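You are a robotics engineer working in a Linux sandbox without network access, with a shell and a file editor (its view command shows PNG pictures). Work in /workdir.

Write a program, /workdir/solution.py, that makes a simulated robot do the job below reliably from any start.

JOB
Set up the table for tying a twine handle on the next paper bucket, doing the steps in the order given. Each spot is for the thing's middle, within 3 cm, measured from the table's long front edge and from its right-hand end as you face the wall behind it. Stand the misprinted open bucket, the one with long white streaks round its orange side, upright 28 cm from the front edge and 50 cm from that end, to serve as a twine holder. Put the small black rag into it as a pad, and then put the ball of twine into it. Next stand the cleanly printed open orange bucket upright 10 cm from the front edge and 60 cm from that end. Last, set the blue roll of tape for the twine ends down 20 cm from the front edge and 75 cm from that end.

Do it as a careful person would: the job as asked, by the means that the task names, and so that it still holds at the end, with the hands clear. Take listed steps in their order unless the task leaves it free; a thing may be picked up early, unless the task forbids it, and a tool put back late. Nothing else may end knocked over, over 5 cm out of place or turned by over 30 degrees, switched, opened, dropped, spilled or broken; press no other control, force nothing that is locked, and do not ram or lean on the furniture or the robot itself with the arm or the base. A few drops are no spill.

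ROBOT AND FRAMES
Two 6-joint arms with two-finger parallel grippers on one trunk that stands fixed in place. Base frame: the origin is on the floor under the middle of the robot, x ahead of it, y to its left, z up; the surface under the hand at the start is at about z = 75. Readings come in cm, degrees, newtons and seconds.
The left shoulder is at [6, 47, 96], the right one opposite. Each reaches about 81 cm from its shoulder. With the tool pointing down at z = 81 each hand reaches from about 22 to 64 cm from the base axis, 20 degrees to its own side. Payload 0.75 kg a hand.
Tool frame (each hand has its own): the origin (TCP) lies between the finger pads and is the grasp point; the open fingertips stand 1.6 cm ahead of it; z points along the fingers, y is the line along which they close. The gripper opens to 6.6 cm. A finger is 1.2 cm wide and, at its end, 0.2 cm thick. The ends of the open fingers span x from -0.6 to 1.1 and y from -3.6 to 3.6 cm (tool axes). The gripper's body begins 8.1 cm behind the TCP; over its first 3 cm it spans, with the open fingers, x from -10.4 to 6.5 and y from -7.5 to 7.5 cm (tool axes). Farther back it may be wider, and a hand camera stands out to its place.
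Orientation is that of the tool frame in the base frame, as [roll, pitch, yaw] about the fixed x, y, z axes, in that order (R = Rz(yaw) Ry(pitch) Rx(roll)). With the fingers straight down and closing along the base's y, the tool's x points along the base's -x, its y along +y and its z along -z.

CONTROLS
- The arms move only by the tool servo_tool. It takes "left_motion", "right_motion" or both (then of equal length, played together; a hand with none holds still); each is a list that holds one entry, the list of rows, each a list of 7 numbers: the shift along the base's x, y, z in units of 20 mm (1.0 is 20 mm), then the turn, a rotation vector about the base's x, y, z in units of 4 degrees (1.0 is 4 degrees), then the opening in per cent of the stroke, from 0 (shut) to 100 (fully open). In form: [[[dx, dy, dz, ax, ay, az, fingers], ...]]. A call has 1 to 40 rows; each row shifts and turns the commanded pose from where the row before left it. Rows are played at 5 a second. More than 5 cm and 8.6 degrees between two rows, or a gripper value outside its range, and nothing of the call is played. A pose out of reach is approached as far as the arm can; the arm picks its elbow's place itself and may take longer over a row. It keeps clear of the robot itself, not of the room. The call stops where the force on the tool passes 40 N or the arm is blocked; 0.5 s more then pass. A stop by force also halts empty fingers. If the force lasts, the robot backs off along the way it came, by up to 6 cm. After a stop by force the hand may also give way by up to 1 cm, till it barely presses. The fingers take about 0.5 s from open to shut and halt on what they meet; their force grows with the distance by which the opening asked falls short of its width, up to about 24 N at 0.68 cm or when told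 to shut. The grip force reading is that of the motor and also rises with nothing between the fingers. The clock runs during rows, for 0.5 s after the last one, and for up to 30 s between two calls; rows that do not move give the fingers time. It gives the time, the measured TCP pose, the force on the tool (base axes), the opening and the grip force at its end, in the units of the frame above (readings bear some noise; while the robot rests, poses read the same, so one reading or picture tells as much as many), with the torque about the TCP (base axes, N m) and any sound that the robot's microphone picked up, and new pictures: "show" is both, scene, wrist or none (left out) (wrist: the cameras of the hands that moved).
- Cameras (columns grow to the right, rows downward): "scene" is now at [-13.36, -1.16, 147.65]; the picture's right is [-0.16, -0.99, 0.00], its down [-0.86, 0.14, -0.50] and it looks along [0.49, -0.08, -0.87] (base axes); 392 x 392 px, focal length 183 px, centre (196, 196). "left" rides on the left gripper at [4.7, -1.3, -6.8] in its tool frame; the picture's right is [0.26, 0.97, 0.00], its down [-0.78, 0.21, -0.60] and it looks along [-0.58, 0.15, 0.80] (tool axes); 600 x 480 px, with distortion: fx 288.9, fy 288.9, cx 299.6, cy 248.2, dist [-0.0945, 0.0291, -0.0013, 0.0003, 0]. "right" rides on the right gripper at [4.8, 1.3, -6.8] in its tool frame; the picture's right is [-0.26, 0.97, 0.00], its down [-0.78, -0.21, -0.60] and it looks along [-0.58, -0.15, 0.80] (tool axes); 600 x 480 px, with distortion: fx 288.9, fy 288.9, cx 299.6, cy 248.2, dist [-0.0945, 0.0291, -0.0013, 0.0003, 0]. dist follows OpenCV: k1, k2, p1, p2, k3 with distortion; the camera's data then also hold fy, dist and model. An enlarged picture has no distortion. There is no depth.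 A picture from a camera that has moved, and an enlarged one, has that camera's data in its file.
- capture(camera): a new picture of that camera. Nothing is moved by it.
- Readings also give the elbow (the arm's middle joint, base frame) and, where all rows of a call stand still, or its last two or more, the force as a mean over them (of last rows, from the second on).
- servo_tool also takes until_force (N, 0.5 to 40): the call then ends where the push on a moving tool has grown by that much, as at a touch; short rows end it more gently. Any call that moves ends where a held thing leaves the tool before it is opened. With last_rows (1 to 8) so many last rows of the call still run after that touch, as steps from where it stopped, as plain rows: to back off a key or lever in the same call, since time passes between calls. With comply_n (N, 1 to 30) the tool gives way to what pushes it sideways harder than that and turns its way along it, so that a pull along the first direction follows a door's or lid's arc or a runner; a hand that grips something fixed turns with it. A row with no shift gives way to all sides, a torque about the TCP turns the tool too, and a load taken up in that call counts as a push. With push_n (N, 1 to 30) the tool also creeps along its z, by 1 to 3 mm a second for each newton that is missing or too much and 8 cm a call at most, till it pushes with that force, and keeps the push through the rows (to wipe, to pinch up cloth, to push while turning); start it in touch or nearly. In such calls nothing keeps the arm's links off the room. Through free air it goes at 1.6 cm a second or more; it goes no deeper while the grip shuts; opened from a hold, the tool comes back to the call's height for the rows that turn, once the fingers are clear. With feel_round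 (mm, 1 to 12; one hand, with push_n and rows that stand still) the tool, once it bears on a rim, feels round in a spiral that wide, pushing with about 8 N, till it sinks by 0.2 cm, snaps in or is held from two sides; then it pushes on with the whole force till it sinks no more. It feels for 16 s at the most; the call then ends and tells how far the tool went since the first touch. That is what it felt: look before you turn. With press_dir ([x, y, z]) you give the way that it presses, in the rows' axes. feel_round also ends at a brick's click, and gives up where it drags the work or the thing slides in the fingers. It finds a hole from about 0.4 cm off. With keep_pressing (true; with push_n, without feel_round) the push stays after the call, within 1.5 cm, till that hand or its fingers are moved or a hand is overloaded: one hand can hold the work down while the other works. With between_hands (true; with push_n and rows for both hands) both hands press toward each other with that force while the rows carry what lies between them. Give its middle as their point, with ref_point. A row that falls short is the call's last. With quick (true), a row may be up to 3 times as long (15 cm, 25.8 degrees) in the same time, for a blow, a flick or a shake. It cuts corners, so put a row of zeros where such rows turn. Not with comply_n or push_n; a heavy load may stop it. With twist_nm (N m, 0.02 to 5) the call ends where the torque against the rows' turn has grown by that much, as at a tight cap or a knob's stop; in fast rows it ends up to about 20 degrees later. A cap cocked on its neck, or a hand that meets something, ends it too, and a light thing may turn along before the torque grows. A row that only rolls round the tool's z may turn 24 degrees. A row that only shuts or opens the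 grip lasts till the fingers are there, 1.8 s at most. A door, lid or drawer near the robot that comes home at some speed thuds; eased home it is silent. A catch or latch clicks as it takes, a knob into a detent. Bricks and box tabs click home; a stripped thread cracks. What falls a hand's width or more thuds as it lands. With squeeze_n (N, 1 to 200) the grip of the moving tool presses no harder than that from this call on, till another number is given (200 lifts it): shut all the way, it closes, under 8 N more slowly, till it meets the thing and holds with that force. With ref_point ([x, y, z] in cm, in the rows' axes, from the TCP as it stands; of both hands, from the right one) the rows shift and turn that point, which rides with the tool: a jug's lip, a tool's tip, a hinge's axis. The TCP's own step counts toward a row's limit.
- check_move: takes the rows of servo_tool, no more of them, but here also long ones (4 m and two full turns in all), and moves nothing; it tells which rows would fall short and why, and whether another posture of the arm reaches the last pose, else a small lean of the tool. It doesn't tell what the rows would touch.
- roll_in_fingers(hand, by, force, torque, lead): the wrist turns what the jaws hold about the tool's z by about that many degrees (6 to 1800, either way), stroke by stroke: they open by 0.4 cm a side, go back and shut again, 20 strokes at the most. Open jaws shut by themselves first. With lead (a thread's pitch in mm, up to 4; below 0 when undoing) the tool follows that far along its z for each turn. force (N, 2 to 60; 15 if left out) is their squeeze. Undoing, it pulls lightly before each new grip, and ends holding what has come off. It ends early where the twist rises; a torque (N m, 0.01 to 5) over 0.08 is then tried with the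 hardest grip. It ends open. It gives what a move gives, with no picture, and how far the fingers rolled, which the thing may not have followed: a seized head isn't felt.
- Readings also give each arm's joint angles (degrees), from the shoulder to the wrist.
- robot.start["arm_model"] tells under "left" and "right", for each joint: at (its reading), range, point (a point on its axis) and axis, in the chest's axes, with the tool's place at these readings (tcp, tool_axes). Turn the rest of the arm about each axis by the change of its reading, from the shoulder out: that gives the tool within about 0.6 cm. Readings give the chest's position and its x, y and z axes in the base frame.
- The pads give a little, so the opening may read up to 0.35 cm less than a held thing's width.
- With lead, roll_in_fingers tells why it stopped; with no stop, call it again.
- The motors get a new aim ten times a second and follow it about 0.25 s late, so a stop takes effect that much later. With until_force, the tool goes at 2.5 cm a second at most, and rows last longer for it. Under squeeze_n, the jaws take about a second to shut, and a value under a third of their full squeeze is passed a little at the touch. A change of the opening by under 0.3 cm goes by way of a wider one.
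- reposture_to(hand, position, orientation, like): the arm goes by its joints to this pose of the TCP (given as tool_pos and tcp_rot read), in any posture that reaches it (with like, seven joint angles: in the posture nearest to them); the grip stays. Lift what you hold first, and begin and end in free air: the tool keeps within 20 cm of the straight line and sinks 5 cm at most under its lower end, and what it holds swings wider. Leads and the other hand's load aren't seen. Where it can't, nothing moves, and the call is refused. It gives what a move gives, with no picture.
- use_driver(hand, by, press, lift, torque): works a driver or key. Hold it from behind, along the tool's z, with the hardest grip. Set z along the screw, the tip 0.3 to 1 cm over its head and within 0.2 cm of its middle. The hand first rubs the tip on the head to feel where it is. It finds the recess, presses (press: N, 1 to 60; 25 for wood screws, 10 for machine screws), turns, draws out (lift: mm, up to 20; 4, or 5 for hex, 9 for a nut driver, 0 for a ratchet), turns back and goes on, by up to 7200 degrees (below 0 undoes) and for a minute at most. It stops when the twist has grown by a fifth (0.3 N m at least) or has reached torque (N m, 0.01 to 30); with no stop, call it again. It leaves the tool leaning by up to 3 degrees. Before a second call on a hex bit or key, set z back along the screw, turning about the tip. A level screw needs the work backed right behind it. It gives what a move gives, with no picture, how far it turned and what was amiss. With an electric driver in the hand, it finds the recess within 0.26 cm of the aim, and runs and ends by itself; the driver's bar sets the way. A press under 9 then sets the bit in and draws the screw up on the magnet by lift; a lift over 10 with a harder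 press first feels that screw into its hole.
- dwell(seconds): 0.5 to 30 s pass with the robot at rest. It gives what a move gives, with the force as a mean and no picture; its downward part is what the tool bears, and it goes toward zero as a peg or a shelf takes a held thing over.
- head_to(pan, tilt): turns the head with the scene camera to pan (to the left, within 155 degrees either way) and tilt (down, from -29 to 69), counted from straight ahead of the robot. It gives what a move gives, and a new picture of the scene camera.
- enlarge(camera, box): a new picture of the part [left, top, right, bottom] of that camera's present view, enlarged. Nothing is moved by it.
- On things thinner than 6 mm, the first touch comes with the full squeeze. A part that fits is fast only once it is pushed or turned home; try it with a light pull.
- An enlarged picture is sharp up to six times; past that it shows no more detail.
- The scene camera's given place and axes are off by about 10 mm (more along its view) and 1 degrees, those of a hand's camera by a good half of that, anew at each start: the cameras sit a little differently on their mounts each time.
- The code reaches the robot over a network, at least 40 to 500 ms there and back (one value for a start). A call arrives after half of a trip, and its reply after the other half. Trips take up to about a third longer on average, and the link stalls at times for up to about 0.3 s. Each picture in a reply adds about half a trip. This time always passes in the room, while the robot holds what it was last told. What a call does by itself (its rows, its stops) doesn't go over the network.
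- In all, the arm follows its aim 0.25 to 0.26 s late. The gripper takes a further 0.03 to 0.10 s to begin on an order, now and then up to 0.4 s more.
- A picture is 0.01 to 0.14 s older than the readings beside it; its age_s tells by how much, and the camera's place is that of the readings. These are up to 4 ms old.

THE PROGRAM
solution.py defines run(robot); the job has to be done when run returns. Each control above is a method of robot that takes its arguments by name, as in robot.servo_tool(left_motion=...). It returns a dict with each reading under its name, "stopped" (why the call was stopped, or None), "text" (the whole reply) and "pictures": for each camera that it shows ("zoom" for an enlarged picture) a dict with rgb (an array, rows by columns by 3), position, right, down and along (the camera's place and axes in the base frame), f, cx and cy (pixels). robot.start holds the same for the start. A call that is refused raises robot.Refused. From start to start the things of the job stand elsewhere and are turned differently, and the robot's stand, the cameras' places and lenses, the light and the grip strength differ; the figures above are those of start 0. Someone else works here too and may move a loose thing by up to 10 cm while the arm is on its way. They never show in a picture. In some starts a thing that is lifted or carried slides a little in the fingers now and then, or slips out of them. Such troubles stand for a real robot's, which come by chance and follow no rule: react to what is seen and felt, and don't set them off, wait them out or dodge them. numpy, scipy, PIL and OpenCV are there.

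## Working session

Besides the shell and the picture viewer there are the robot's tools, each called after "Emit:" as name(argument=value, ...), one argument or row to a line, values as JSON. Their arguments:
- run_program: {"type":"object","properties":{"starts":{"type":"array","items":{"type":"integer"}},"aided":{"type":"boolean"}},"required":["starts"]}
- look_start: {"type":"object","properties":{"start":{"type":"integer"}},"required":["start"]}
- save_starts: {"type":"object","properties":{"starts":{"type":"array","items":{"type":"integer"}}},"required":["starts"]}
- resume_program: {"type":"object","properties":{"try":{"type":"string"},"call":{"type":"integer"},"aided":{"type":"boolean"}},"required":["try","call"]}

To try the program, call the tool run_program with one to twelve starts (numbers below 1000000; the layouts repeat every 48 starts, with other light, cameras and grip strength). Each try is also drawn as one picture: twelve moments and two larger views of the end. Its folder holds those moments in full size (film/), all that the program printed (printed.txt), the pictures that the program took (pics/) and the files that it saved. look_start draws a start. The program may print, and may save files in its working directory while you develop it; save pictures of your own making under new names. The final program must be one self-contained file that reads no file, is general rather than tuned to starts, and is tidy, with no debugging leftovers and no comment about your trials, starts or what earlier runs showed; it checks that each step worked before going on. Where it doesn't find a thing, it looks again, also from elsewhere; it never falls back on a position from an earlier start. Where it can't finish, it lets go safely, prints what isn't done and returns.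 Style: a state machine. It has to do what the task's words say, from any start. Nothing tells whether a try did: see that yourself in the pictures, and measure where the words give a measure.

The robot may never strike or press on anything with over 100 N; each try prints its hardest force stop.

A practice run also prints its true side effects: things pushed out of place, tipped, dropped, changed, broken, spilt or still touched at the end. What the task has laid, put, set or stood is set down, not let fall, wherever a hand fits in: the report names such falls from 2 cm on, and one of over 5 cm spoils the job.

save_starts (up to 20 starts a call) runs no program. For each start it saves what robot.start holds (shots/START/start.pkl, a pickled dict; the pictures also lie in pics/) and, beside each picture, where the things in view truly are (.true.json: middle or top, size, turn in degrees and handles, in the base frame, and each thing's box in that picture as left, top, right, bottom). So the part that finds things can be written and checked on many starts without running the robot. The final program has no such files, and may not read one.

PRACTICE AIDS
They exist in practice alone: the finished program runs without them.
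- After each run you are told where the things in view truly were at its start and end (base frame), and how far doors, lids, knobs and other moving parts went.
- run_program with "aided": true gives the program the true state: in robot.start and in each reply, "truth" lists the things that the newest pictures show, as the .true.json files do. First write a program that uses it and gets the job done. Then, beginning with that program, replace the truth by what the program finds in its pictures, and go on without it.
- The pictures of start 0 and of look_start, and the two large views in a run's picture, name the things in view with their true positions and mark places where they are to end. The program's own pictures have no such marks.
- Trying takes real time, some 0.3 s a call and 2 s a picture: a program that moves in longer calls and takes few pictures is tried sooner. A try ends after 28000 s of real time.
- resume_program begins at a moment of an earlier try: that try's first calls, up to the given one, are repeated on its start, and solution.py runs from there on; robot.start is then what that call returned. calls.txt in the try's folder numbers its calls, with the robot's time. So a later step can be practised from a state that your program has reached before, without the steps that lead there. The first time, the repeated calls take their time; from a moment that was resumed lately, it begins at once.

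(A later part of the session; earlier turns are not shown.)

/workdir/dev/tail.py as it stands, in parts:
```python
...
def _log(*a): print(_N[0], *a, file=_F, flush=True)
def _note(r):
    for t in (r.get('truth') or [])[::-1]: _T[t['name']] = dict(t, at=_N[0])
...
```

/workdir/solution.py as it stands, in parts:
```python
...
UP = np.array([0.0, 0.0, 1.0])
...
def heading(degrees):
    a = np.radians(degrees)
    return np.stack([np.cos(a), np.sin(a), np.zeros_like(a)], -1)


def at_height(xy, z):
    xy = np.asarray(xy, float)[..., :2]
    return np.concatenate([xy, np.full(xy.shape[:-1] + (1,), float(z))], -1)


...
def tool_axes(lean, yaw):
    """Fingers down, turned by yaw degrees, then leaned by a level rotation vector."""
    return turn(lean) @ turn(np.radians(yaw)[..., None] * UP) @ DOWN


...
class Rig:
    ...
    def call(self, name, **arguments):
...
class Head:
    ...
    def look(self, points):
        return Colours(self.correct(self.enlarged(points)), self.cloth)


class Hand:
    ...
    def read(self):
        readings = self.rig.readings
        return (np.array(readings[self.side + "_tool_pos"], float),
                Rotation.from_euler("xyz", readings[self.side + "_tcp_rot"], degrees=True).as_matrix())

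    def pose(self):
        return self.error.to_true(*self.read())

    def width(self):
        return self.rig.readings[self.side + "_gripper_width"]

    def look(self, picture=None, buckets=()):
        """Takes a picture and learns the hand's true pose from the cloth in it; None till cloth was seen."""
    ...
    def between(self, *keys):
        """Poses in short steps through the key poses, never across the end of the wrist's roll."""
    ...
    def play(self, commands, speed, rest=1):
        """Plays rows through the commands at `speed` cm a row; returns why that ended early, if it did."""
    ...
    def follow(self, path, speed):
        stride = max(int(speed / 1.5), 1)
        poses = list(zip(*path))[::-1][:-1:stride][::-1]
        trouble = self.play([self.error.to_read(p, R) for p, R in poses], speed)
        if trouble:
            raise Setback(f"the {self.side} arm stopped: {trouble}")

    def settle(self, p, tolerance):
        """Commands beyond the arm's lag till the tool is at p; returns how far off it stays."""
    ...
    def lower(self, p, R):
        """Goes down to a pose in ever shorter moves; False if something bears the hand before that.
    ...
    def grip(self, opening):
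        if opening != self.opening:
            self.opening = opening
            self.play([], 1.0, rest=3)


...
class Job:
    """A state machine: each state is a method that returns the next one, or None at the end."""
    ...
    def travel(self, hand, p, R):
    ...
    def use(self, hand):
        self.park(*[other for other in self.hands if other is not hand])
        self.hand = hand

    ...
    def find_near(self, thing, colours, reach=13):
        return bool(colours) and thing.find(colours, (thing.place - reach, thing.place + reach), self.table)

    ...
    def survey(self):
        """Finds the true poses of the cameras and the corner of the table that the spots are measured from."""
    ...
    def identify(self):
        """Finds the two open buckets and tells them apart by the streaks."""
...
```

```bash
cd /workdir; cut -c1-200 runs/012_start0/dev.txt | sed -n '38,190p' | grep -v "find clean\|find tape"
```

```text
23   look r NO CLOTH
23     rim_share 0.54585093
23     rim_share 0.8458284
23 STATE put misprinted bucket {'at': 23, 'centre': [47.7, -3.2, 84.6], 'tilt': 1}
24   r p[ 44.09 -10.49  88.55] ln6 yw-30 lag[-0.2  -0.16  0.57] F[3.1, 5.3, 5.9] w0.0 t38.1  
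25   r p[ 44.31 -10.34  87.15] ln6 yw-30 lag[-0.24 -0.15  0.65] F[1.6, 2.1, 6.0] w0.0 t39.6  
25    before release {'at': 25, 'centre': [48.0, -3.1, 82.2], 'tilt': 0}
26   r p[ 44.31 -10.36  86.91] ln6 yw-30 lag[-0.24 -0.17  0.41] F[3.9, 5.4, 5.4] w4.59 t41.2  
27   r p[ 43.74 -11.1   97.96] ln4 yw-30 lag[-0.16 -0.14 -1.92] F[-3.5, -1.3, -10.4] w4.59 t44.1  
28   r p[ 43.91 -10.96 100.69] ln5 yw-29 lag[-0.18 -0.18 -1.13] F[-8.4, -8.5, -9.0] w4.59 t45.5  
28 STATE check misprinted bucket {'at': 28, 'centre': [48.0, -3.1, 82.2], 'tilt': 0}
29   look r innov[0.03 0.16 0.14] [ 0.16  0.28 -0.04]
29    find misprinted bucket: True [48.2 -2.9]  err[0.2 0.2] at29 z82.2 tilt0
29 STATE choose misprinted bucket {'at': 29, 'centre': [48.0, -3.1, 82.2], 'tilt': 0}
30   r p[ 30.27 -37.9  108.42] ln1 yw0 lag[0.24 0.1  0.39] F[12.0, 6.4, 5.7] w4.59 t49.4  
31    find misprinted bucket: True [48.2 -2.9]  err[0.2 0.2] at31 z82.2 tilt0
31    find rag: True [ 60.   -27.98] [-0.31  0.95  0.  ] err[-0.3   0.02] at31 z76.3 tiltNone
31    find ball of twine: True [54.1 12.6]  err[ 0.2 -0.1] at31 z78.6 tilt0
31 STATE reach rag {'at': 31, 'centre': [60.3, -28.0, 76.3], 'corners': [[63.9, -32.2, 75.7], [61.4, -22.8, 76.5], [56.2, -23.6, 75.9], [58.8, -33.8, 75.9]]}
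31    plan rag right 801 None 4.6s
32   r p[ 59.6  -39.61  89.43] ln34 yw-84 lag[-0.47 -0.11  0.16] F[-18.4, 0.5, 0.4] w6.59 t59.3  
33   look r innov[0.14 0.01 0.1 ] [ 0.78  0.24 -0.24]
33    find rag: True [ 60.17 -28.2 ] [-0.33  0.95  0.  ] err[-0.13 -0.2 ] at33 z76.3 tiltNone
34   r p[ 60.15 -34.97  82.12] ln34 yw-84 lag[-0.54 -0.42  0.21] F[-18.8, -1.7, 3.7] w6.59 t62.1  
35   look r innov[0.07 0.03 0.12] [ 0.38  0.7  -0.21]
35    find rag: True [ 60.17 -28.2 ] [-0.33  0.95  0.  ] err[-0.13 -0.2 ] at35 z76.3 tiltNone
35 STATE take rag {'at': 35, 'centre': [60.3, -28.0, 76.3], 'corners': [[63.9, -32.2, 75.7], [61.4, -22.8, 76.5], [56.2, -23.6, 75.9], [58.8, -33.8, 75.9]]}
36   r p[ 60.35 -33.88  80.32] ln34 yw-84 lag[-0.12 -0.36  0.61] F[6.4, 0.2, 4.8] w6.59 t64.4  
37   r p[ 60.02 -32.78  78.33] ln34 yw-84 lag[-0.68 -0.45  0.24] F[-17.0, -2.5, 6.0] w6.59 t66.0  
38   r p[ 60.25 -31.88  77.26] ln35 yw-84 lag[-0.62 -0.42  0.36] F[-20.9, -3.7, 8.0] w6.59 t67.5  
39   r p[ 61.1  -31.13  77.11] ln35 yw-84 lag[-0.41 -0.4   0.44] F[-23.9, -3.2, 7.0] w6.59 t68.9  
40   r p[ 61.23 -30.98  77.3 ] ln35 yw-84 lag[-0.28 -0.25  0.63] F[-2.2, -1.7, 7.2] w1.08 t71.4  
41   r p[ 60.43 -31.2   78.89] ln34 yw-84 lag[-0.82 -0.25 -1.89] F[19.8, 3.3, -9.8] w1.05 t73.5  
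42   r p[ 60.97 -31.17  80.02] ln34 yw-84 lag[-1.04 -0.45 -1.69] F[-10.1, -1.4, -4.9] w1.05 t74.9  
42 STATE carry rag {'at': 42, 'centre': [59.8, -27.8, 78.8], 'corners': [[62.0, -30.7, 77.3], [59.7, -22.4, 78.5], [55.4, -25.4, 77.8], [60.4, -33.0, 79.8]]}
43   r p[ 60.76 -31.22  95.74] ln33 yw-85 lag[-0.25 -0.07 -2.25] F[-4.2, -0.2, -9.5] w1.05 t78.6  
44   r p[ 48.67  -3.76 100.66] ln23 yw14 lag[-0.13 -0.37  0.05] F[-10.8, -12.4, -2.0] w1.0 t86.0  
45   look r innov[-0.04 -0.05 -0.02] [-0.12 -0.11  0.11]
45    find misprinted bucket: True [48.1 -3. ]  err[0.1 0.1] at45 z82.2 tilt0
45 STATE put rag {'at': 45, 'centre': [46.9, -4.1, 97.1], 'corners': [[50.8, -3.5, 100.7], [49.9, -1.8, 99.1], [42.9, -3.5, 93.9], [45.8, -8.0, 94.0]]}
46   r p[48.56 -3.88 98.61] ln23 yw14 lag[-0.08 -0.12  0.16] F[6.1, 7.5, 6.8] w1.0 t88.4  
47   r p[48.53 -3.97 95.99] ln22 yw14 lag[-0.13 -0.26  0.54] F[4.9, 4.5, 7.8] w1.0 t90.3  
48   r p[48.65 -4.03 92.68] ln20 yw14 lag[-0.02 -0.38  0.22] F[-2.8, -3.3, 3.6] w1.0 t92.3  
49   r p[48.58 -3.97 89.73] ln19 yw14 lag[-0.11 -0.37  0.27] F[-0.5, -0.8, 4.9] w1.0 t94.2  
50   r p[48.5  -4.03 87.1 ] ln17 yw14 lag[-0.2  -0.48  0.14] F[-6.0, -7.9, 2.9] w1.0 t96.0  
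51   r p[48.42 -4.08 84.87] ln16 yw15 lag[-0.28 -0.56 -0.08] F[-17.2, -19.9, 1.3] w1.0 t97.5  
52   r p[48.5  -3.97 83.51] ln15 yw15 lag[-0.21 -0.48  0.06] F[-14.1, -16.6, 2.4] w1.0 t98.9  
52    before release {'at': 52, 'centre': [46.4, -4.6, 80.2], 'corners': [[50.6, -3.7, 83.3], [49.5, -2.2, 81.7], [42.0, -4.4, 77.4], [45.2, -8.8, 77.6]]}
53   r p[48.49 -3.95 83.49] ln15 yw15 lag[-0.22 -0.45  0.05] F[-7.8, -9.1, 2.2] w3.59 t100.4  
54   r p[48.07 -4.23 93.86] ln15 yw15 lag[-0.42 -0.3  -2.57] F[-2.1, -2.3, -10.2] w3.59 t103.4  
54 STATE check rag {'at': 54, 'centre': [47.7, -3.7, 77.0], 'corners': [[53.8, -3.7, 76.4], [50.3, 1.8, 76.6], [42.1, -4.3, 76.8], [44.9, -9.1, 77.2]]}
55   r p[45.85 -7.14 95.69] ln19 yw-45 lag[-0.02  0.02 -1.66] F[20.0, 18.4, 0.8] w3.59 t107.4  
56   look r innov[-0.02 -0.02  0.02] [ 0.05 -0.06 -0.01]
56    find misprinted bucket: True [48.2 -2.9]  err[0.2 0.2] at56 z82.2 tilt0
56     floor_share 0.6803232
56 STATE choose rag {'at': 56, 'centre': [47.7, -3.7, 77.0], 'corners': [[53.8, -3.7, 76.4], [50.3, 1.8, 76.6], [42.1, -4.3, 76.8], [44.9, -9.1, 77.2]]}
57   r p[ 30.44 -37.95 108.54] ln1 yw0 lag[0.41 0.05 0.5 ] F[12.5, 6.4, 7.1] w3.59 t111.8  
58    find misprinted bucket: True [48.4 -2.9]  err[0.4 0.2] at58 z82.2 tilt0
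58    find ball of twine: True [54.1 12.7]  err[ 0.2 -0. ] at58 z78.6 tilt0
58 STATE reach ball of twine {'at': 58, 'centre': [53.9, 12.7, 78.6], 'tilt': 0}
58    plan ball of twine left 406 [27.4 -3. ] 5.5s
59   l p[49.95 15.58 96.41] ln14 yw-74 lag[-0.32  0.34 -0.23] F[-15.3, 11.0, -2.5] w6.59 t122.1  
60   look l innov[ 0.08  0.35 -0.01] [ 0.07 -0.94 -0.14]
60    find ball of twine: True [54.  12.7]  err[ 0.1 -0. ] at60 z78.6 tilt0
61   l p[51.75 14.43 87.82] ln14 yw-75 lag[-0.32  0.53 -0.13] F[-16.0, 11.0, 0.5] w6.59 t125.0  
62   look l innov[-0.05  0.1   0.04] [ 0.04 -0.2   0.1 ]
62    find ball of twine: True [54.1 12.6]  err[ 0.2 -0.1] at62 z78.6 tilt0
62 STATE take ball of twine {'at': 62, 'centre': [53.9, 12.7, 78.6], 'tilt': 0}
63   l p[51.87 14.25 85.28] ln14 yw-75 lag[-0.43  0.28 -0.06] F[-12.8, 8.9, 3.0] w6.59 t127.4  
64   l p[52.44 13.9  83.45] ln14 yw-75 lag[-0.43  0.48 -0.06] F[-15.5, 11.6, 2.8] w6.59 t128.9  
65   l p[53.05 13.54 82.38] ln14 yw-75 lag[-0.25  0.55  0.24] F[-14.6, 11.5, 4.8] w6.59 t130.3  
66   l p[53.57 12.86 82.1 ] ln15 yw-75 lag[-0.09  0.56  0.15] F[-17.5, 13.8, 3.2] w6.59 t131.4  
67   l p[53.55 12.75 82.09] ln15 yw-75 lag[-0.11  0.45  0.14] F[-4.1, 3.4, 4.5] w5.43 t133.0  
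68   l p[52.77 13.41 82.53] ln11 yw-75 lag[-0.8   0.65 -3.  ] F[0.0, 0.5, -10.9] w5.37 t135.1  
68 STATE carry ball of twine {'at': 68, 'centre': [52.9, 13.2, 79.0], 'tilt': 2}
69   l p[ 52.81  13.44 100.13] ln16 yw-75 lag[ 0.03  0.02 -2.79] F[11.6, -8.7, -2.0] w5.35 t139.4  
70   l p[26.66 -2.47 86.09] ln15 yw-75 lag[-0.07  0.25  0.01] F[2.1, -3.1, 5.1] w5.35 t147.0  
71   look l NO CLOTH
71 STATE put ball of twine {'at': 71, 'centre': [27.0, -2.9, 82.5], 'tilt': 2}
72   l p[26.52 -2.43 83.2 ] ln15 yw-75 lag[-0.19  0.19  0.22] F[1.0, -2.7, 3.8] w5.35 t149.7  
73   l p[26.53 -2.58 82.1 ] ln15 yw-75 lag[-0.2   0.14  0.61] F[-6.6, 13.8, 6.5] w5.21 t151.6  
73    before release {'at': 73, 'centre': [26.8, -3.0, 78.6], 'tilt': 1}
74   l p[26.54 -2.45 81.64] ln15 yw-75 lag[-0.19  0.27  0.15] F[-4.0, 10.7, 4.1] w6.59 t152.9  
75   l p[25.06 -0.65 93.97] ln12 yw-75 lag[ 0.    0.6  -2.49] F[1.0, -0.8, -9.8] w6.59 t157.8  
75 STATE check ball of twine {'at': 75, 'centre': [25.3, -1.4, 91.0], 'tilt': 1}
76   look l innov[-0.08 -0.18  0.03] [-0.02 -0.03 -0.01]
76    find ball of twine: False [27.4 -3. ]  err[ 2.1 -1.6] at76 z91.0 tilt1
77   l p[ 26.24  36.16 111.61] ln1 yw-0 lag[ 0.24  0.15 -0.38] F[2.7, -1.9, -7.5] w6.59 t163.5  
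78   r p[ 28.05  -7.3  102.76] ln19 yw-60 lag[-0.06 -0.57  0.41] F[-8.8, -14.9, -4.8] w3.59 t166.8  
79   look r innov[ 0.03 -0.03 -0.14] [ 0.11 -0.27 -0.05]
79    find ball of twine: False [27.4 -3. ]  err[  1.4 -38.9] at79 z108.7 tilt13
79 STATE choose ball of twine {'at': 79, 'centre': [26.0, 35.9, 108.7], 'tilt': 13}
80   r p[ 30.58 -37.94 108.4 ] ln1 yw0 lag[0.55 0.06 0.37] F[12.0, 5.4, 4.9] w3.59 t170.7  
81    find misprinted bucket: True [48.4 -2.9]  err[0.4 0.2] at81 z82.2 tilt0
81    find ball of twine: False None  
81 STATE search ball of twine {'at': 81, 'centre': [26.0, 35.9, 108.8], 'tilt': 13}
82   r p[ 47.36 -10.53  96.55] ln29 yw-75 lag[-0.19 -0.56 -0.05] F[-16.3, -12.4, -1.8] w3.59 t176.7  
83   look r innov[0.04 0.02 0.02] [ 0.09 -0.19 -0.05]
83    find misprinted bucket: True [48.3 -2.8]  err[0.3 0.3] at83 z82.2 tilt0
83     floor_share 0.040911235
84   r p[ 30.33 -37.99 108.49] ln1 yw0 lag[0.3  0.01 0.45] F[12.2, 6.2, 6.2] w3.59 t182.2  
85   l p[ 47.32  16.89 104.08] ln18 yw75 lag[-0.25  0.47 -0.29] F[-16.8, 10.5, -7.0] w6.59 t185.7  
86   look l innov[-0.01 -0.04  0.01] [-0.22  0.04 -0.09]
86    find ball of twine: False None  
87   l p[ 26.25  35.76 111.98] ln0 yw0 lag[ 0.26 -0.23 -0.02] F[10.5, -5.8, 4.5] w6.59 t190.7  
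88   r p[ 48.31 -17.53 105.09] ln19 yw-75 lag[ 0.09 -0.57  0.22] F[-18.8, -12.5, -9.4] w3.59 t194.3  
89   look r innov[ 0.15 -0.08  0.06] [ 0.25  0.17 -0.  ]
89    find ball of twine: False None  
90   r p[ 30.46 -37.87 108.34] ln1 yw-0 lag[0.43 0.13 0.31] F[12.6, 5.0, 6.1] w3.59 t199.1  
91   l p[ 31.41  12.46 104.36] ln19 yw60 lag[ 0.    0.43 -0.05] F[-10.0, 10.1, -6.5] w6.59 t202.2  
92   look l innov[ 0.01 -0.1  -0.01] [-0.22  0.04 -0.04]
92    find ball of twine: False None  
93   l p[ 47.09  35.43 104.35] ln18 yw105 lag[-0.2   0.04 -0.12] F[-15.4, 1.5, -7.3] w6.59 t206.8  
94   look l innov[-0.11 -0.11  0.02] [ 0.2  -0.15 -0.01]
94    find ball of twine: False None  
95   l p[ 26.42  36.03 111.94] ln0 yw1 lag[ 0.42  0.03 -0.05] F[10.4, -3.7, 4.8] w6.59 t212.7  
96   r p[ 57.17 -35.95 103.74] ln29 yw-105 lag[-0.36 -0.14 -0.01] F[-19.6, -2.2, -6.0] w3.59 t217.3  
97   look r innov[ 0.12 -0.02 -0.11] [ 0.03 -0.23  0.02]
97    find ball of twine: False None  
98   r p[ 54.14  -4.59 100.61] ln39 yw-90 lag[-0.12 -0.26 -0.2 ] F[-17.2, -18.7, -5.0] w3.59 t222.4  
99   look r innov[0.03 0.03 0.05] [-0.01 -0.21  0.13]
99    find ball of twine: False None  
100   r p[ 33.12 -27.32 105.11] ln19 yw-90 lag[ 0.43 -0.01  0.2 ] F[12.2, 7.8, 4.2] w3.59 t227.3  
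101   look r innov[ 0.01  0.01 -0.03] [ 0.11 -0.12 -0.01]
101    find ball of twine: False None  
102   r p[ 30.05 -38.04 107.99] ln1 yw-0 lag[ 0.03 -0.05 -0.04] F[0.2, 1.4, -10.1] w3.59 t232.8  
103   l p[ 31.7   32.72 104.98] ln10 yw0 lag[-0.33  0.26  0.13] F[-10.7, 3.8, -5.3] w6.59 t234.8  
104   look l innov[-0.04 -0.14 -0.07] [ 0.15 -0.03 -0.03]
104    find ball of twine: False None  
104 SETBACK the ball of twine is nowhere to be seen
104 STATE recover ball of twine {'at': 104, 'centre': [31.2, 32.5, 101.9], 'tilt': 18}
104    before release {'at': 104, 'centre': [31.2, 32.5, 101.9], 'tilt': 18}
105    TEXT ['left hand out of reach, approached as far as the arm can: row 11 (row 11: joint 5 at its end (1 is at the shoulder); short by 1.0 cm and 0.0 degrees)']
105   l p[ 32.78  32.93 119.03] ln9 yw0 lag[0. 0. 0.] F[-13.7, 4.4, -15.1] w6.59 t238.4  out of reach
105 SETBACK the left arm stopped: out of reach
105 STATE recover ball of twine {'at': 105, 'centre': [32.4, 32.7, 116.1], 'tilt': 18}
105    before release {'at': 105, 'centre': [32.4, 32.7, 116.1], 'tilt': 18}
106    TEXT ['left hand out of reach, approached as far as the arm can: row 1 (row 1: joint 5 at its end (1 is at the shoulder); short by 1.4 cm and 0.0 degrees)']
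106   l p[ 32.78  32.91 119.07] ln9 yw0 lag[0. 0. 0.] F[-13.7, 4.0, -14.8] w6.59 t239.4  out of reach
106 SETBACK the left arm stopped: out of reach
106 STATE recover ball of twine {'at': 106, 'centre': [32.3, 32.7, 116.1], 'tilt': 18}
106    before release {'at': 106, 'centre': [32.3, 32.7, 116.1], 'tilt': 18}
107    TEXT ['left hand out of reach, approached as far as the arm can: row 1 (row 1: joint 5 at its end (1 is at the shoulder); short by 1.4 cm and 0.0 degrees)']
107   l p[ 32.76  32.96 119.22] ln9 yw0 lag[0. 0. 0.] F[-14.0, 4.1, -15.7] w6.59 t240.3  out of reach
107 SETBACK the left arm stopped: out of reach
107 STATE recover ball of twine {'at': 107, 'centre': [32.3, 32.7, 116.2], 'tilt': 18}
107    before release {'at': 107, 'centre': [32.3, 32.7, 116.2], 'tilt': 18}
```

```bash
cd /workdir; cat > dev/x1.py <<'EOF'
def run(robot):
    _note(robot.start); j = Job(robot); j.survey(); j.identify()
    b = j.table.things[2]; h = j.hands[1]; j.use(h); j.thing = b
    def tell(tag):
        h.look(); t = _T['ball of twine']; p, R = h.pose(); c = np.array(t['centre']) + [j.off[0], j.off[1], 0]
        print(tag, 'w', h.width(), 'gf', h.rig.readings['left_grasp_force'], 'ball', t['centre'], t['tilt'], 'in tool', ((c - p) @ R - [.28, 0, 1.58]).round(2))
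    R = tool_axes(np.radians(10) * heading(-125.), np.array(-75.))
    def grip_at(d): return at_height(b.place, 78.6) - R @ (0.28, 0, 1.58 + d)
    j.travel(h, grip_at(15), R); j.find_near(b, h.look()); j.off = b.place - _T['ball of twine']['centre'][:2]
    def relax(): h.play([(h.read()[0] + 0.3 * UP, h.command[1])], 1.0)
    for d in (2.7, 2.4, 2.15, 1.9, 1.7, 1.35):
        h.follow(h.between(h.pose(), (grip_at(8), R)), 1.5); j.find_near(b, h.look())
        p = grip_at(d); h.lower(p + .6 * UP, R); h.settle(p, .15); relax(); tell(f'--- {d} open')
        h.grip(0); tell('closed')
        h.play([(h.command[0] + 5 * UP, h.command[1])], 1.0); h.rig.call('dwell', seconds=10); tell('lifted')
        if h.width() > 1:
            h.lower(p + .1 * UP, R); relax(); tell('down')
        h.grip(100); tell('opened')
        h.play([(h.command[0] + 3.5 * UP, h.command[1])], 1.0); tell('risen')
    for k in range(3):
        h.grip(0); h.rig.call('dwell', seconds=2); h.grip(100); tell('cycle')
    h.rig.call('servo_tool', left_motion=[[[0,0,2,0,0,0,100],[0]*6+[100],[0,0,-2,0,0,0,100],[0]*6+[100]]*2], quick=True); tell('shake')
EOF
cat src/*.py dev/tail.py dev/x1.py > solution.py; python3 - <<'EOF'
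import json
for t in json.load(open('/workdir/shots/0/pics/000_left.true.json'))['things']:
    if 'ball' in t['name']: print(t)
EOF
```

```text
{'name': 'ball of twine', 'centre': [53.9, 12.7, 78.6], 'size': [7.4, 7.4, 7.2], 'yaw': 126.0, 'tilt': 0, 'foot_top_z': [75.0, 82.2], 'box': [203, 184, 253, 238]}
```

Emit:
run_program(
  starts=[0],
  aided=true,
)

```text
start 0: the program ran to its end; ended at 255 s after 157 calls; force stops 0; side effects: none; picture: runs/013_start0/film.png
truly, at the start (base frame, cm): misprinted bucket middle [29.0, -2.0, 82.2], turned -90.0 degrees; work table middle [56.4, 66.4, 37.5], turned -90.0 degrees; rag middle [60.3, -28.0, 76.3], its own corners [[58.6, -23.7, 76.4], [61.0, -33.3, 76.4], [60.5, -32.7, 75.3], [58.1, -23.0, 75.3]], 33% lying open; ball of twine middle [53.9, 12.7, 78.6], turned 126.0 degrees; blank bucket middle [28.5, 18.1, 82.2], turned 7.0 degrees; masking tape middle [54.7, 31.6, 76.2], turned 104.0 degrees; finished bucket middle [37.0, 52.9, 96.1], turned 60.0 degrees; finished bucket middle [37.0, 52.9, 95.2], turned 50.0 degrees; finished bucket middle [37.0, 52.9, 94.3], turned 70.0 degrees; finished bucket middle [37.0, 52.9, 93.5], turned 40.0 degrees; finished bucket middle [37.0, 52.9, 92.6], turned 80.0 degrees; finished bucket middle [37.0, 52.9, 91.7], turned 60.0 degrees; finished bucket middle [37.0, 52.9, 90.8], turned 30.0 degrees; twine length middle [35.1, -16.6, 75.1]; finished bucket middle [37.0, 52.9, 90.0], turned 70.0 degrees; finished bucket middle [37.0, 52.9, 89.1], turned 50.0 degrees
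truly, at the end (base frame, cm): misprinted bucket middle [29.0, -2.0, 82.2], turned -90.0 degrees; work table middle [56.4, 66.4, 37.5], turned -90.0 degrees; rag middle [60.3, -28.0, 76.3], its own corners [[58.6, -23.7, 76.4], [61.0, -33.3, 76.4], [60.5, -32.7, 75.3], [58.1, -23.0, 75.3]], 33% lying open; ball of twine middle [52.6, 11.6, 78.6], turned 137.0 degrees; blank bucket middle [28.5, 18.1, 82.2], turned 7.0 degrees; masking tape middle [54.7, 31.6, 76.2], turned 104.0 degrees; twine length middle [42.0, -17.2, 76.1]; twine length middle [37.6, -40.1, 77.1]; twine length middle [42.4, -17.4, 76.0]; twine length middle [35.6, -33.6, 76.9]; twine length middle [35.8, -34.1, 76.9]; twine length middle [35.9, -32.1, 76.8]; twine length middle [35.8, -31.6, 76.7]; twine length middle [35.5, -32.8, 76.4]; twine length middle [35.9, -32.4, 76.5]; twine length middle [39.7, -42.0, 77.1]
98]
closed w 5.32 gf 20.4 ball [52.1, 12.7, 78.6] 1 in tool [-0.24 -0.56  1.83]
lifted w 5.32 gf 20.1 ball [51.7, 12.8, 81.9] 2 in tool [-0.26 -0.65  1.83]
down w 5.32 gf 20.3 ball [52.0, 12.6, 78.6] 1 in tool [-0.26 -0.65  1.82]
opened w 6.59 gf 0.0 ball [52.1, 12.6, 78.6] 1 in tool [-0.53 -0.32  1.64]
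risen w 6.59 gf 0.1 ball [52.0, 12.6, 78.6] 0 in tool [-0.78 -0.18  3.18]
--- 2.15 open w 6.59 gf 0.0 ball [51.8, 12.5, 78.6] 1 in tool [-0.15 -0.11  1.86]
closed w 5.4 gf 21.2 ball [51.4, 12.5, 78.6] 0 in tool [-0.2  -0.5   1.72]
lifted w 5.37 gf 20.4 ball [50.9, 12.8, 81.9] 2 in tool [-0.19 -0.45  1.69]
down w 5.37 gf 20.0 ball [51.4, 12.5, 78.6] 1 in tool [-0.2  -0.44  1.73]
opened w 6.59 gf 0.1 ball [51.4, 12.5, 78.6] 0 in tool [-0.57 -0.2   1.46]
risen w 6.59 gf 0.1 ball [50.8, 12.9, 79.9] 1 in tool [-0.59 -0.24  1.47]
--- 1.9 open w 6.59 gf 0.1 ball [51.5, 11.9, 78.6] 1 in tool [-0.68 -0.27  1.37]
closed w 5.59 gf 19.5 ball [51.3, 12.1, 78.5] 2 in tool [-0.58 -0.4   1.33]
lifted w 5.59 gf 20.1 ball [51.0, 12.2, 82.0] 1 in tool [-0.7  -0.38  1.31]
down w 5.48 gf 22.5 ball [51.3, 12.0, 78.5] 2 in tool [-0.67 -0.43  1.34]
opened w 6.59 gf 0.2 ball [51.4, 12.1, 78.6] 1 in tool [-0.83 -0.19  1.1 ]
risen w 6.59 gf 0.5 ball [50.7, 12.5, 79.7] 1 in tool [-0.95 -0.26  1.11]
--- 1.7 open w 6.59 gf 0.1 ball [51.5, 11.9, 78.6] 1 in tool [-0.89 -0.23  1.12]
closed w 5.64 gf 21.5 ball [51.2, 12.0, 78.6] 1 in tool [-0.82 -0.46  1.02]
lifted w 5.64 gf 20.8 ball [51.0, 12.2, 82.1] 1 in tool [-0.84 -0.42  1.  ]
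down w 5.64 gf 20.9 ball [51.3, 12.1, 78.7] 1 in tool [-0.77 -0.41  1.06]
opened w 6.59 gf 0.9 ball [51.4, 12.1, 78.6] 0 in tool [-0.91 -0.24  1.17]
risen w 6.59 gf 0.0 ball [50.9, 12.4, 79.8] 2 in tool [-0.99 -0.25  1.2 ]
--- 1.35 open w 6.59 gf 0.1 ball [51.8, 11.5, 78.6] 1 in tool [-1.02 -0.24  1.08]
closed w 5.64 gf 21.3 ball [51.6, 11.6, 78.6] 1 in tool [-0.99 -0.46  1.05]
lifted w 5.59 gf 20.1 ball [51.0, 12.0, 81.6] 2 in tool [-0.99 -0.46  1.08]
down w 5.59 gf 20.1 ball [51.5, 11.7, 78.6] 1 in tool [-1.02 -0.44  1.07]
opened w 6.59 gf 0.3 ball [51.5, 11.7, 78.6] 0 in tool [-1.23 -0.3   0.93]
risen w 6.59 gf 0.0 ball [50.9, 12.2, 79.8] 2 in tool [-1.22 -0.3   0.92]
cycle w 6.59 gf 0.0 ball [50.7, 12.1, 78.6] 0 in tool [-1.04 -0.7   2.52]
cycle w 6.56 gf 0.0 ball [52.6, 11.6, 78.6] 0 in tool [-1.49  0.63  3.96]
cycle w 6.59 gf 0.0 ball [52.6, 11.6, 78.6] 0 in tool [-1.52  0.6   3.95]
shake w 6.59 gf 0.1 ball [52.6, 11.6, 78.6] 0 in tool [-1.17  0.53  4.59]
```

```bash
cd /workdir; head -8 runs/013_start0/printed.txt; grep -n "  l p" runs/013_start0/dev.txt | cut -c1-130 | sed -n '2,36p'; grep "look l" runs/013_start0/dev.txt | head -20
```

```text
--- 2.7 open w 6.59 gf 0.1 ball [53.5, 12.6, 78.6] 0 in tool [-0.67 -0.11  1.83]
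closed w 5.43 gf 22.3 ball [53.1, 12.6, 78.6] 1 in tool [-0.64 -0.48  1.68]
lifted w 5.37 gf 20.8 ball [52.8, 12.7, 82.1] 2 in tool [-0.67 -0.5   1.68]
down w 5.37 gf 21.0 ball [53.1, 12.7, 78.6] 1 in tool [-0.58 -0.44  1.7 ]
opened w 6.59 gf 0.1 ball [53.1, 12.6, 78.6] 1 in tool [-0.73 -0.39  1.58]
risen w 6.59 gf 0.0 ball [52.9, 12.7, 78.6] 0 in tool [-0.87 -0.34  3.25]
--- 2.4 open w 6.59 gf 0.0 ball [52.7, 12.6, 78.6] 0 in tool [-0.19 -0.1   1.98]
closed w 5.32 gf 20.4 ball [52.1, 12.7, 78.6] 1 in tool [-0.24 -0.56  1.83]
15:9   l p[51.69 14.54 94.87] ln9 yw-75 lag[-0.13  0.34 -0.08] F[-19.6, 14.3, -4.7] w6.59 t16.0  
18:11   l p[52.63 13.63 88.33] ln10 yw-75 lag[-0.08  0.32  0.28] F[0.3, 0.2, 4.8] w6.59 t18.5  
21:13   l p[52.74 13.6  86.51] ln10 yw-75 lag[-0.18  0.14  0.3 ] F[2.9, -2.3, 5.6] w6.59 t20.5  
22:14   l p[52.93 13.55 84.14] ln9 yw-75 lag[-0.37  0.47 -0.12] F[-17.9, 13.3, 1.8] w6.59 t22.0  
23:15   l p[53.14 13.31 82.74] ln9 yw-75 lag[-0.44  0.53 -0.08] F[-18.3, 13.5, 2.1] w6.59 t23.4  
24:16   l p[53.64 12.64 82.76] ln9 yw-75 lag[-0.35  0.42 -0.17] F[-21.2, 15.8, 0.2] w6.59 t24.5  
25:17   l p[53.65 12.63 82.76] ln9 yw-75 lag[-0.26  0.29 -0.26] F[-9.8, 6.7, 2.5] w6.59 t25.7  
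26:18   l p[53.51 12.73 82.56] ln9 yw-75 lag[-0.31  0.26 -0.55] F[10.1, -6.2, 2.3] w6.59 t26.8  
27:19   l p[53.51 12.75 82.55] ln9 yw-75 lag[-0.36  0.25 -0.85] F[1.9, -1.2, -0.2] w6.59 t27.9  
28:20   l p[53.25 13.15 81.9 ] ln9 yw-75 lag[-0.26  0.4  -0.95] F[19.2, -12.3, 1.0] w6.59 t29.1  
30:22   l p[53.18 13.29 81.82] ln9 yw-75 lag[-0.29  0.45 -1.07] F[10.6, -6.1, -0.5] w5.43 t31.1  
32:24   l p[52.83 13.48 84.75] ln6 yw-75 lag[-0.68  0.65 -3.09] F[0.6, 0.4, -10.2] w5.37 t33.6  
34:27   l p[52.96 13.36 83.85] ln7 yw-75 lag[-0.26  0.23  0.11] F[1.9, -2.1, 5.1] w5.37 t46.9  
35:28   l p[53.46 13.14 82.34] ln9 yw-75 lag[-0.11  0.35  0.01] F[0.5, 1.1, 3.5] w5.37 t48.2  
36:29   l p[53.16 13.36 81.86] ln9 yw-75 lag[-0.3   0.22 -0.77] F[10.7, -7.0, 2.3] w5.37 t49.4  
38:31   l p[53.13 13.33 81.69] ln9 yw-75 lag[-0.35  0.22 -0.93] F[9.2, -5.8, 1.9] w6.59 t51.4  
40:33   l p[52.72 13.64 83.34] ln7 yw-75 lag[-0.77  0.5  -2.76] F[0.6, -1.2, -8.1] w6.59 t53.6  
42:35   l p[52.45 13.85 85.56] ln7 yw-75 lag[-0.37  0.52 -2.47] F[25.3, -15.8, -2.8] w6.59 t56.1  
45:37   l p[52.45 13.58 84.02] ln8 yw-75 lag[-0.06  0.32  0.17] F[5.0, -3.2, 4.7] w6.59 t58.6  
46:38   l p[52.51 12.91 82.61] ln9 yw-75 lag[-0.1   0.36  0.08] F[6.2, -3.2, 4.1] w6.59 t60.0  
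47:39   l p[52.57 12.76 82.56] ln10 yw-75 lag[-0.13  0.59  0.09] F[-18.5, 15.1, 2.7] w6.59 t61.1  
48:40   l p[52.67 12.57 82.51] ln10 yw-75 lag[-0.07  0.64  0.03] F[-17.5, 14.6, 2.3] w6.59 t62.3  
49:41   l p[52.53 12.82 82.15] ln9 yw-75 lag[-0.14  0.24 -0.65] F[16.6, -10.8, 2.8] w6.59 t63.4  
51:43   l p[52.33 13.06 82.03] ln9 yw-75 lag[-0.31  0.48 -0.75] F[3.6, -1.7, 0.5] w5.32 t65.4  
53:45   l p[51.95 13.31 84.66] ln6 yw-75 lag[-0.75  0.73 -3.07] F[0.8, 0.1, -8.9] w5.32 t67.9  
55:48   l p[52.11 13.1  83.59] ln8 yw-75 lag[-0.25  0.23  0.12] F[3.5, -3.4, 3.2] w5.32 t81.1  
56:49   l p[52.49 12.9  82.25] ln10 yw-75 lag[-0.13  0.34  0.21] F[3.2, -1.5, 4.3] w5.32 t82.5  
57:50   l p[52.3  13.03 82.02] ln9 yw-75 lag[-0.19  0.13 -0.52] F[20.1, -13.7, 4.0] w5.32 t83.6  
59:52   l p[52.13 13.15 81.76] ln9 yw-75 lag[-0.38  0.26 -0.77] F[6.2, -5.1, 1.8] w6.59 t85.7  
61:54   l p[51.74 13.42 83.27] ln7 yw-75 lag[-0.77  0.51 -2.74] F[-0.2, -0.7, -9.2] w6.59 t87.9  
63:56   l p[51.46 13.56 85.5 ] ln7 yw-75 lag[-0.36  0.44 -2.53] F[12.3, -8.7, -6.1] w6.59 t90.4  
66:58   l p[51.45 13.34 83.95] ln8 yw-75 lag[-0.09  0.26  0.27] F[3.4, -2.7, 6.4] w6.59 t92.8  
67:59   l p[51.57 12.75 82.56] ln10 yw-75 lag[-0.08  0.22  0.27] F[1.9, -0.8, 5.5] w6.59 t94.2  
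68:60   l p[51.59 12.83 82.29] ln10 yw-75 lag[-0.13  0.55  0.24] F[-13.0, 11.1, 4.7] w6.59 t95.3  
69:61   l p[51.7  12.56 82.19] ln10 yw-75 lag[-0.06  0.61  0.11] F[-17.8, 14.8, 2.6] w6.59 t96.4  
0   look l innov[ 0.2  -0.59 -0.07] [ 0.01 -3.28 -6.28]
10   look l innov[ 0.07  0.35 -0.04] [ 0.08 -0.84 -0.19]
12   look l innov[0.   0.13 0.  ] [-0.06 -0.18  0.05]
21   look l innov[-0.04  0.09  0.03] [ 0.01 -0.12 -0.01]
23   look l innov[ 0.01 -0.    0.  ] [0.04 0.07 0.02]
26   look l innov[0.02 0.02 0.03] [-0.04 -0.07 -0.03]
30   look l innov[ 0.02 -0.03 -0.01] [ 0.01 -0.06  0.03]
32   look l innov[-0.02  0.02  0.01] [-0.03 -0.03 -0.  ]
34   look l innov[0.03 0.01 0.01] [ 0.01 -0.   -0.05]
36   look l innov[-0.03 -0.03 -0.03] [-0.02  0.01  0.01]
42   look l innov[-0.04 -0.   -0.02] [-0.02  0.    0.04]
44   look l innov[ 0.03 -0.01 -0.01] [-0.02 -0.01 -0.03]
47   look l innov[0.01 0.01 0.02] [-0.01  0.    0.  ]
51   look l innov[ 0.01 -0.02 -0.01] [ 0.02  0.02 -0.01]
53   look l innov[-0.05  0.01  0.02] [ 0.02 -0.    0.05]
55   look l innov[ 0.   -0.01  0.02] [-0.01 -0.04 -0.01]
57   look l innov[-0.02 -0.02 -0.  ] [ 0.02 -0.02  0.04]
64   look l innov[ 0.01 -0.   -0.02] [-0.    0.02 -0.02]
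66   look l innov[ 0.   -0.02 -0.01] [-0.01  0.01  0.02]
69   look l innov[ 0.01  0.02 -0.  ] [-0.04 -0.02 -0.02]
```

```bash
cd /workdir; cat > dev/x1.py <<'EOF'
def run(robot):
    _note(robot.start); j = Job(robot); j.survey(); j.identify()
    b = j.table.things[2]; h = j.hands[1]; j.use(h); j.thing = b
    def tell(tag):
        h.look(); t = _T['ball of twine']; p, R = h.pose(); c = np.array(t['centre']) + [j.off[0], j.off[1], 0]
        _log('##', tag, 'w', h.width(), 'gf', h.rig.readings['left_grasp_force'], 'ball', t['centre'], t['tilt'], 'in tool', ((c - p) @ R - [.28, 0, 1.58]).round(2))
    R = tool_axes(np.radians(10) * heading(-125.), np.array(-75.))
    def grip_at(d): return at_height(b.place, 78.6) - R @ (0.28, 0, 1.58 + d)
    j.travel(h, grip_at(15), R); j.find_near(b, h.look()); j.off = b.place - _T['ball of twine']['centre'][:2]
    for d in (2.1, 2.35, 2.6, 2.85):
        h.follow(h.between(h.pose(), (grip_at(8), R)), 1.5); j.find_near(b, h.look())
        p = grip_at(d); h.lower(p + .6 * UP, R); h.settle(p, .2); tell(f'--- {d} open')
        h.grip(0); tell('closed')
        h.play([(h.command[0] + 4.5 * UP, h.command[1])], 1.0); tell('lifted')
        c = h.command
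        h.play([(c[0] + [-8, 0, 0], c[1]), c, (c[0] + [-8, 0, 0], c[1]), c], 3.0); h.rig.call('dwell', seconds=20); tell('swung')
        if h.width() > 1:
            h.lower(p + .6 * UP, R); h.play([(h.command[0] + 1.3 * UP, h.command[1])], 1.0); tell('down')
        h.grip(100); tell('opened')
        h.play([(h.command[0] + 3.5 * UP, h.command[1])], 1.0)
EOF
cat src/*.py dev/tail.py dev/x1.py > solution.py
```

```text
(no output)
```

Emit:
run_program(
  starts=[0,5],
  aided=true,
)

```text
start 0: the program ran to its end; ended at 197 s after 89 calls; force stops 0; side effects: none; picture: runs/014_start0/film.png
truly, at the start (base frame, cm): misprinted bucket middle [29.0, -2.0, 82.2], turned -90.0 degrees; work table middle [56.4, 66.4, 37.5], turned -90.0 degrees; rag middle [60.3, -28.0, 76.3], its own corners [[58.6, -23.7, 76.4], [61.0, -33.3, 76.4], [60.5, -32.7, 75.3], [58.1, -23.0, 75.3]], 33% lying open; ball of twine middle [53.9, 12.7, 78.6], turned 126.0 degrees; blank bucket middle [28.5, 18.1, 82.2], turned 7.0 degrees; masking tape middle [54.7, 31.6, 76.2], turned 104.0 degrees; finished bucket middle [37.0, 52.9, 96.1], turned 60.0 degrees; finished bucket middle [37.0, 52.9, 95.2], turned 50.0 degrees; finished bucket middle [37.0, 52.9, 94.3], turned 70.0 degrees; finished bucket middle [37.0, 52.9, 93.5], turned 40.0 degrees; finished bucket middle [37.0, 52.9, 92.6], turned 80.0 degrees; finished bucket middle [37.0, 52.9, 91.7], turned 60.0 degrees; finished bucket middle [37.0, 52.9, 90.8], turned 30.0 degrees; twine length middle [35.1, -16.6, 75.1]; finished bucket middle [37.0, 52.9, 90.0], turned 70.0 degrees; finished bucket middle [37.0, 52.9, 89.1], turned 50.0 degrees
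truly, at the end (base frame, cm): misprinted bucket middle [29.0, -2.0, 82.2], turned -90.0 degrees; work table middle [56.4, 66.4, 37.5], turned -90.0 degrees; rag middle [60.3, -28.0, 76.3], its own corners [[58.6, -23.7, 76.4], [61.0, -33.3, 76.4], [60.5, -32.7, 75.3], [58.1, -23.0, 75.3]], 33% lying open; ball of twine middle [42.0, 13.3, 78.6], turned 86.0 degrees; blank bucket middle [28.5, 18.1, 82.2], turned 7.0 degrees; masking tape middle [54.7, 31.6, 76.2], turned 104.0 degrees; twine length middle [37.6, -40.1, 77.1]; twine length middle [35.6, -33.6, 76.9]; twine length middle [35.8, -34.1, 76.9]; twine length middle [35.9, -32.1, 76.8]; twine length middle [35.8, -31.6, 76.7]; twine length middle [35.5, -32.8, 76.4]; twine length middle [35.9, -32.4, 76.5]; twine length middle [39.7, -42.0, 77.1]; twine length middle [36.5, -34.1, 76.2]; twine length middle [33.4, -30.8, 76.1]

start 5: the program ran to its end; ended at 235 s after 102 calls; force stops 1, the hardest at 40 N; side effects: none; picture: runs/014_start5/film.png
truly, at the start (base frame, cm): misprinted bucket middle [29.0, 3.0, 82.2], turned -90.0 degrees; work table middle [56.4, 71.4, 37.5], turned -90.0 degrees; rag middle [60.3, -23.0, 76.3], its own corners [[58.6, -18.7, 76.4], [61.0, -28.3, 76.4], [60.5, -27.7, 75.3], [58.1, -18.0, 75.3]], 33% lying open; ball of twine middle [50.3, 20.3, 78.6], turned -84.0 degrees; blank bucket middle [31.8, 24.7, 82.2], turned -172.0 degrees; masking tape middle [51.2, 33.9, 76.2], turned -149.0 degrees; finished bucket middle [37.0, 57.9, 96.1], turned 60.0 degrees; finished bucket middle [37.0, 57.9, 95.2], turned 50.0 degrees; twine length middle [35.1, -11.6, 75.1]; finished bucket middle [37.0, 57.9, 94.3], turned 70.0 degrees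; finished bucket middle [37.0, 57.9, 93.5], turned 40.0 degrees; twine length middle [38.3, -14.2, 75.8]; twine length middle [38.3, -16.6, 76.8]; finished bucket middle [37.0, 57.9, 92.6], turned 80.0 degrees; twine length middle [38.9, -14.4, 75.8]; twine length middle [42.0, -12.2, 76.1]
truly, at the end (base frame, cm): misprinted bucket middle [29.0, 3.0, 82.2], turned -90.0 degrees; work table middle [56.4, 71.4, 37.5], turned -90.0 degrees; rag middle [60.3, -23.0, 76.3], its own corners [[58.6, -18.7, 76.4], [61.0, -28.3, 76.4], [60.5, -27.7, 75.3], [58.1, -18.0, 75.3]], 33% lying open; ball of twine middle [51.7, 20.3, 78.6], turned -44.0 degrees; blank bucket middle [28.0, 25.4, 82.2], turned -176.0 degrees; masking tape middle [51.2, 33.9, 76.2], turned -149.0 degrees; twine length middle [37.6, -35.1, 77.1]; twine length middle [39.7, -37.0, 77.1]; twine length middle [39.0, -37.6, 76.5]; twine length middle [35.8, -29.1, 76.9]; twine length middle [35.6, -28.6, 76.9]; twine length middle [35.9, -27.1, 76.8]; twine length middle [35.5, -27.8, 76.4]; twine length middle [39.4, -36.4, 75.9]; twine length middle [36.5, -29.1, 76.2]; twine length middle [35.9, -27.4, 76.5]
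```

```bash
cd /workdir; grep -h "##\|TEXT" runs/014*/dev.txt | cut -c1-150
```

```text
20 ## --- 2.1 open w 6.59 gf 0.1 ball [53.8, 12.7, 78.6] 1 in tool [-0.02 -0.07  1.81]
22 ## closed w 5.4 gf 23.2 ball [53.3, 12.6, 78.6] 0 in tool [-0.08 -0.48  1.68]
24 ## lifted w 5.37 gf 22.0 ball [52.5, 12.9, 80.8] 3 in tool [-0.08 -0.5   1.68]
27 ## swung w 5.37 gf 21.7 ball [53.1, 12.3, 83.4] 1 in tool [-0.06 -0.47  1.7 ]
31 ## down w 5.37 gf 21.4 ball [52.8, 12.8, 79.1] 1 in tool [-0.05 -0.45  1.73]
33 ## opened w 6.59 gf 0.3 ball [52.7, 12.8, 78.6] 1 in tool [ 0.09 -0.65  2.39]
40 ## --- 2.35 open w 6.59 gf 0.0 ball [52.7, 12.8, 78.6] 0 in tool [-0.08  0.04  2.36]
42 ## closed w 5.27 gf 18.6 ball [52.5, 12.7, 78.6] 0 in tool [-0.13 -0.18  2.19]
44 ## lifted w 5.16 gf 21.4 ball [51.7, 13.2, 79.9] 3 in tool [-0.1  -0.18  2.09]
47 ## swung w 5.16 gf 21.2 ball [52.2, 12.5, 82.5] 1 in tool [-0.14 -0.21  2.13]
51 ## down w 5.16 gf 20.8 ball [51.8, 13.1, 78.9] 2 in tool [-0.08 -0.17  2.14]
53 ## opened w 6.59 gf 0.1 ball [51.7, 13.1, 78.6] 0 in tool [ 0.02 -0.33  2.51]
63 ## --- 2.6 open w 6.59 gf 0.1 ball [51.7, 13.1, 78.6] 0 in tool [ 0.09 -0.07  2.76]
65 ## closed w 4.7 gf 20.9 ball [51.6, 13.0, 78.6] 1 in tool [ 0.11 -0.19  2.83]
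67 ## lifted w 4.4 gf 18.8 ball [51.0, 13.5, 78.6] 1 in tool [ 0.35 -0.33  4.4 ]
68    TEXT ['stopped in row 1 (left hand): the held thing left the tool; the commanded pose is now the measured one']
70 ## swung w 0.0 gf 18.8 ball [51.0, 13.5, 78.6] 0 in tool [ 0.76 -0.53  5.3 ]
72 ## opened w 6.59 gf 0.1 ball [51.0, 13.5, 78.6] 0 in tool [ 0.82 -0.58  5.25]
79 ## --- 2.85 open w 6.59 gf 0.1 ball [51.0, 13.5, 78.6] 0 in tool [-0.06 -0.14  2.76]
81 ## closed w 4.67 gf 22.4 ball [51.1, 13.4, 78.6] 1 in tool [-0.02 -0.1   2.84]
82    TEXT ['stopped in row 6 (left hand): the held thing left the tool; the commanded pose is now the measured one']
83 ## lifted w 0.0 gf 17.6 ball [50.6, 13.6, 78.6] 0 in tool [-0.22 -0.15  4.17]
86 ## swung w 0.0 gf 16.9 ball [42.0, 13.3, 78.6] 97 in tool [ 1.74 -8.56  3.4 ]
88 ## opened w 6.59 gf 0.0 ball [42.0, 13.3, 78.6] 97 in tool [ 1.63 -8.56  3.16]
32 ## --- 2.1 open w 6.6 gf 0.0 ball [50.2, 20.3, 78.6] 0 in tool [0.   0.01 2.02]
34 ## closed w 4.96 gf 30.2 ball [50.2, 20.2, 78.6] 0 in tool [0.   0.06 2.05]
36 ## lifted w 4.96 gf 30.2 ball [49.7, 20.5, 81.0] 2 in tool [0.08 0.03 2.04]
39 ## swung w 4.96 gf 30.2 ball [50.3, 20.2, 83.0] 1 in tool [0.03 0.02 2.04]
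43 ## down w 4.96 gf 29.8 ball [49.3, 20.6, 78.7] 1 in tool [ 0.01 -0.01  2.07]
45 ## opened w 6.6 gf 0.1 ball [49.3, 20.7, 78.6] 0 in tool [ 0.09 -0.16  2.2 ]
53 ## --- 2.35 open w 6.6 gf 0.0 ball [49.1, 20.6, 78.6] 0 in tool [-0.13 -0.03  2.2 ]
55 ## closed w 4.9 gf 26.9 ball [49.3, 20.5, 78.6] 1 in tool [-0.08  0.03  2.28]
57 ## lifted w 4.9 gf 27.4 ball [48.7, 20.8, 80.9] 2 in tool [-0.11  0.01  2.22]
60 ## swung w 4.9 gf 26.6 ball [49.3, 20.4, 82.7] 1 in tool [-0.06  0.02  2.31]
64 ## down w 4.9 gf 26.4 ball [48.4, 20.9, 78.8] 1 in tool [-0.03  0.07  2.29]
66 ## opened w 6.6 gf 0.1 ball [48.3, 20.9, 78.6] 0 in tool [-0.09 -0.15  2.56]
75 ## --- 2.6 open w 6.6 gf 0.0 ball [48.3, 20.9, 78.6] 0 in tool [-0.02  0.13  2.55]
76    TEXT ['stopped in row 3 (left hand): the held thing left the tool; the commanded pose is now the measured one']
77 ## closed w 0.0 gf 26.2 ball [50.0, 20.3, 78.3] 0 in tool [-0.19  1.16  3.86]
79 ## lifted w 0.0 gf 25.3 ball [50.0, 20.3, 78.6] 0 in tool [-0.23  1.36  6.61]
82 ## swung w 0.0 gf 25.8 ball [50.0, 20.3, 78.6] 0 in tool [0.65 0.51 8.39]
84 ## opened w 6.6 gf 0.1 ball [50.0, 20.3, 78.6] 0 in tool [0.56 0.51 8.37]
92 ## --- 2.85 open w 6.6 gf 0.0 ball [50.0, 20.3, 78.6] 0 in tool [-0.01 -0.02  2.97]
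93    TEXT ['stops so far: 1, the hardest at 40 N', 'stopped in row 1 (left hand): the force on the tool passed its limit at 40 N (the readings are fr
94 ## closed w 0.0 gf 25.7 ball [51.7, 20.3, 78.4] 0 in tool [-0.04  1.23  3.89]
95    TEXT ['stops so far: 1, the hardest at 40 N']
96 ## lifted w 0.0 gf 25.6 ball [51.7, 20.3, 78.6] 0 in tool [-0.    1.37  6.68]
97    TEXT ['stops so far: 1, the hardest at 40 N']
99 ## swung w 0.0 gf 25.3 ball [51.7, 20.3, 78.6] 0 in tool [0.81 0.53 8.55]
100    TEXT ['stops so far: 1, the hardest at 40 N']
101 ## opened w 6.56 gf 0.1 ball [51.7, 20.3, 78.6] 0 in tool [0.66 0.66 8.52]
102    TEXT ['stops so far: 1, the hardest at 40 N']
```

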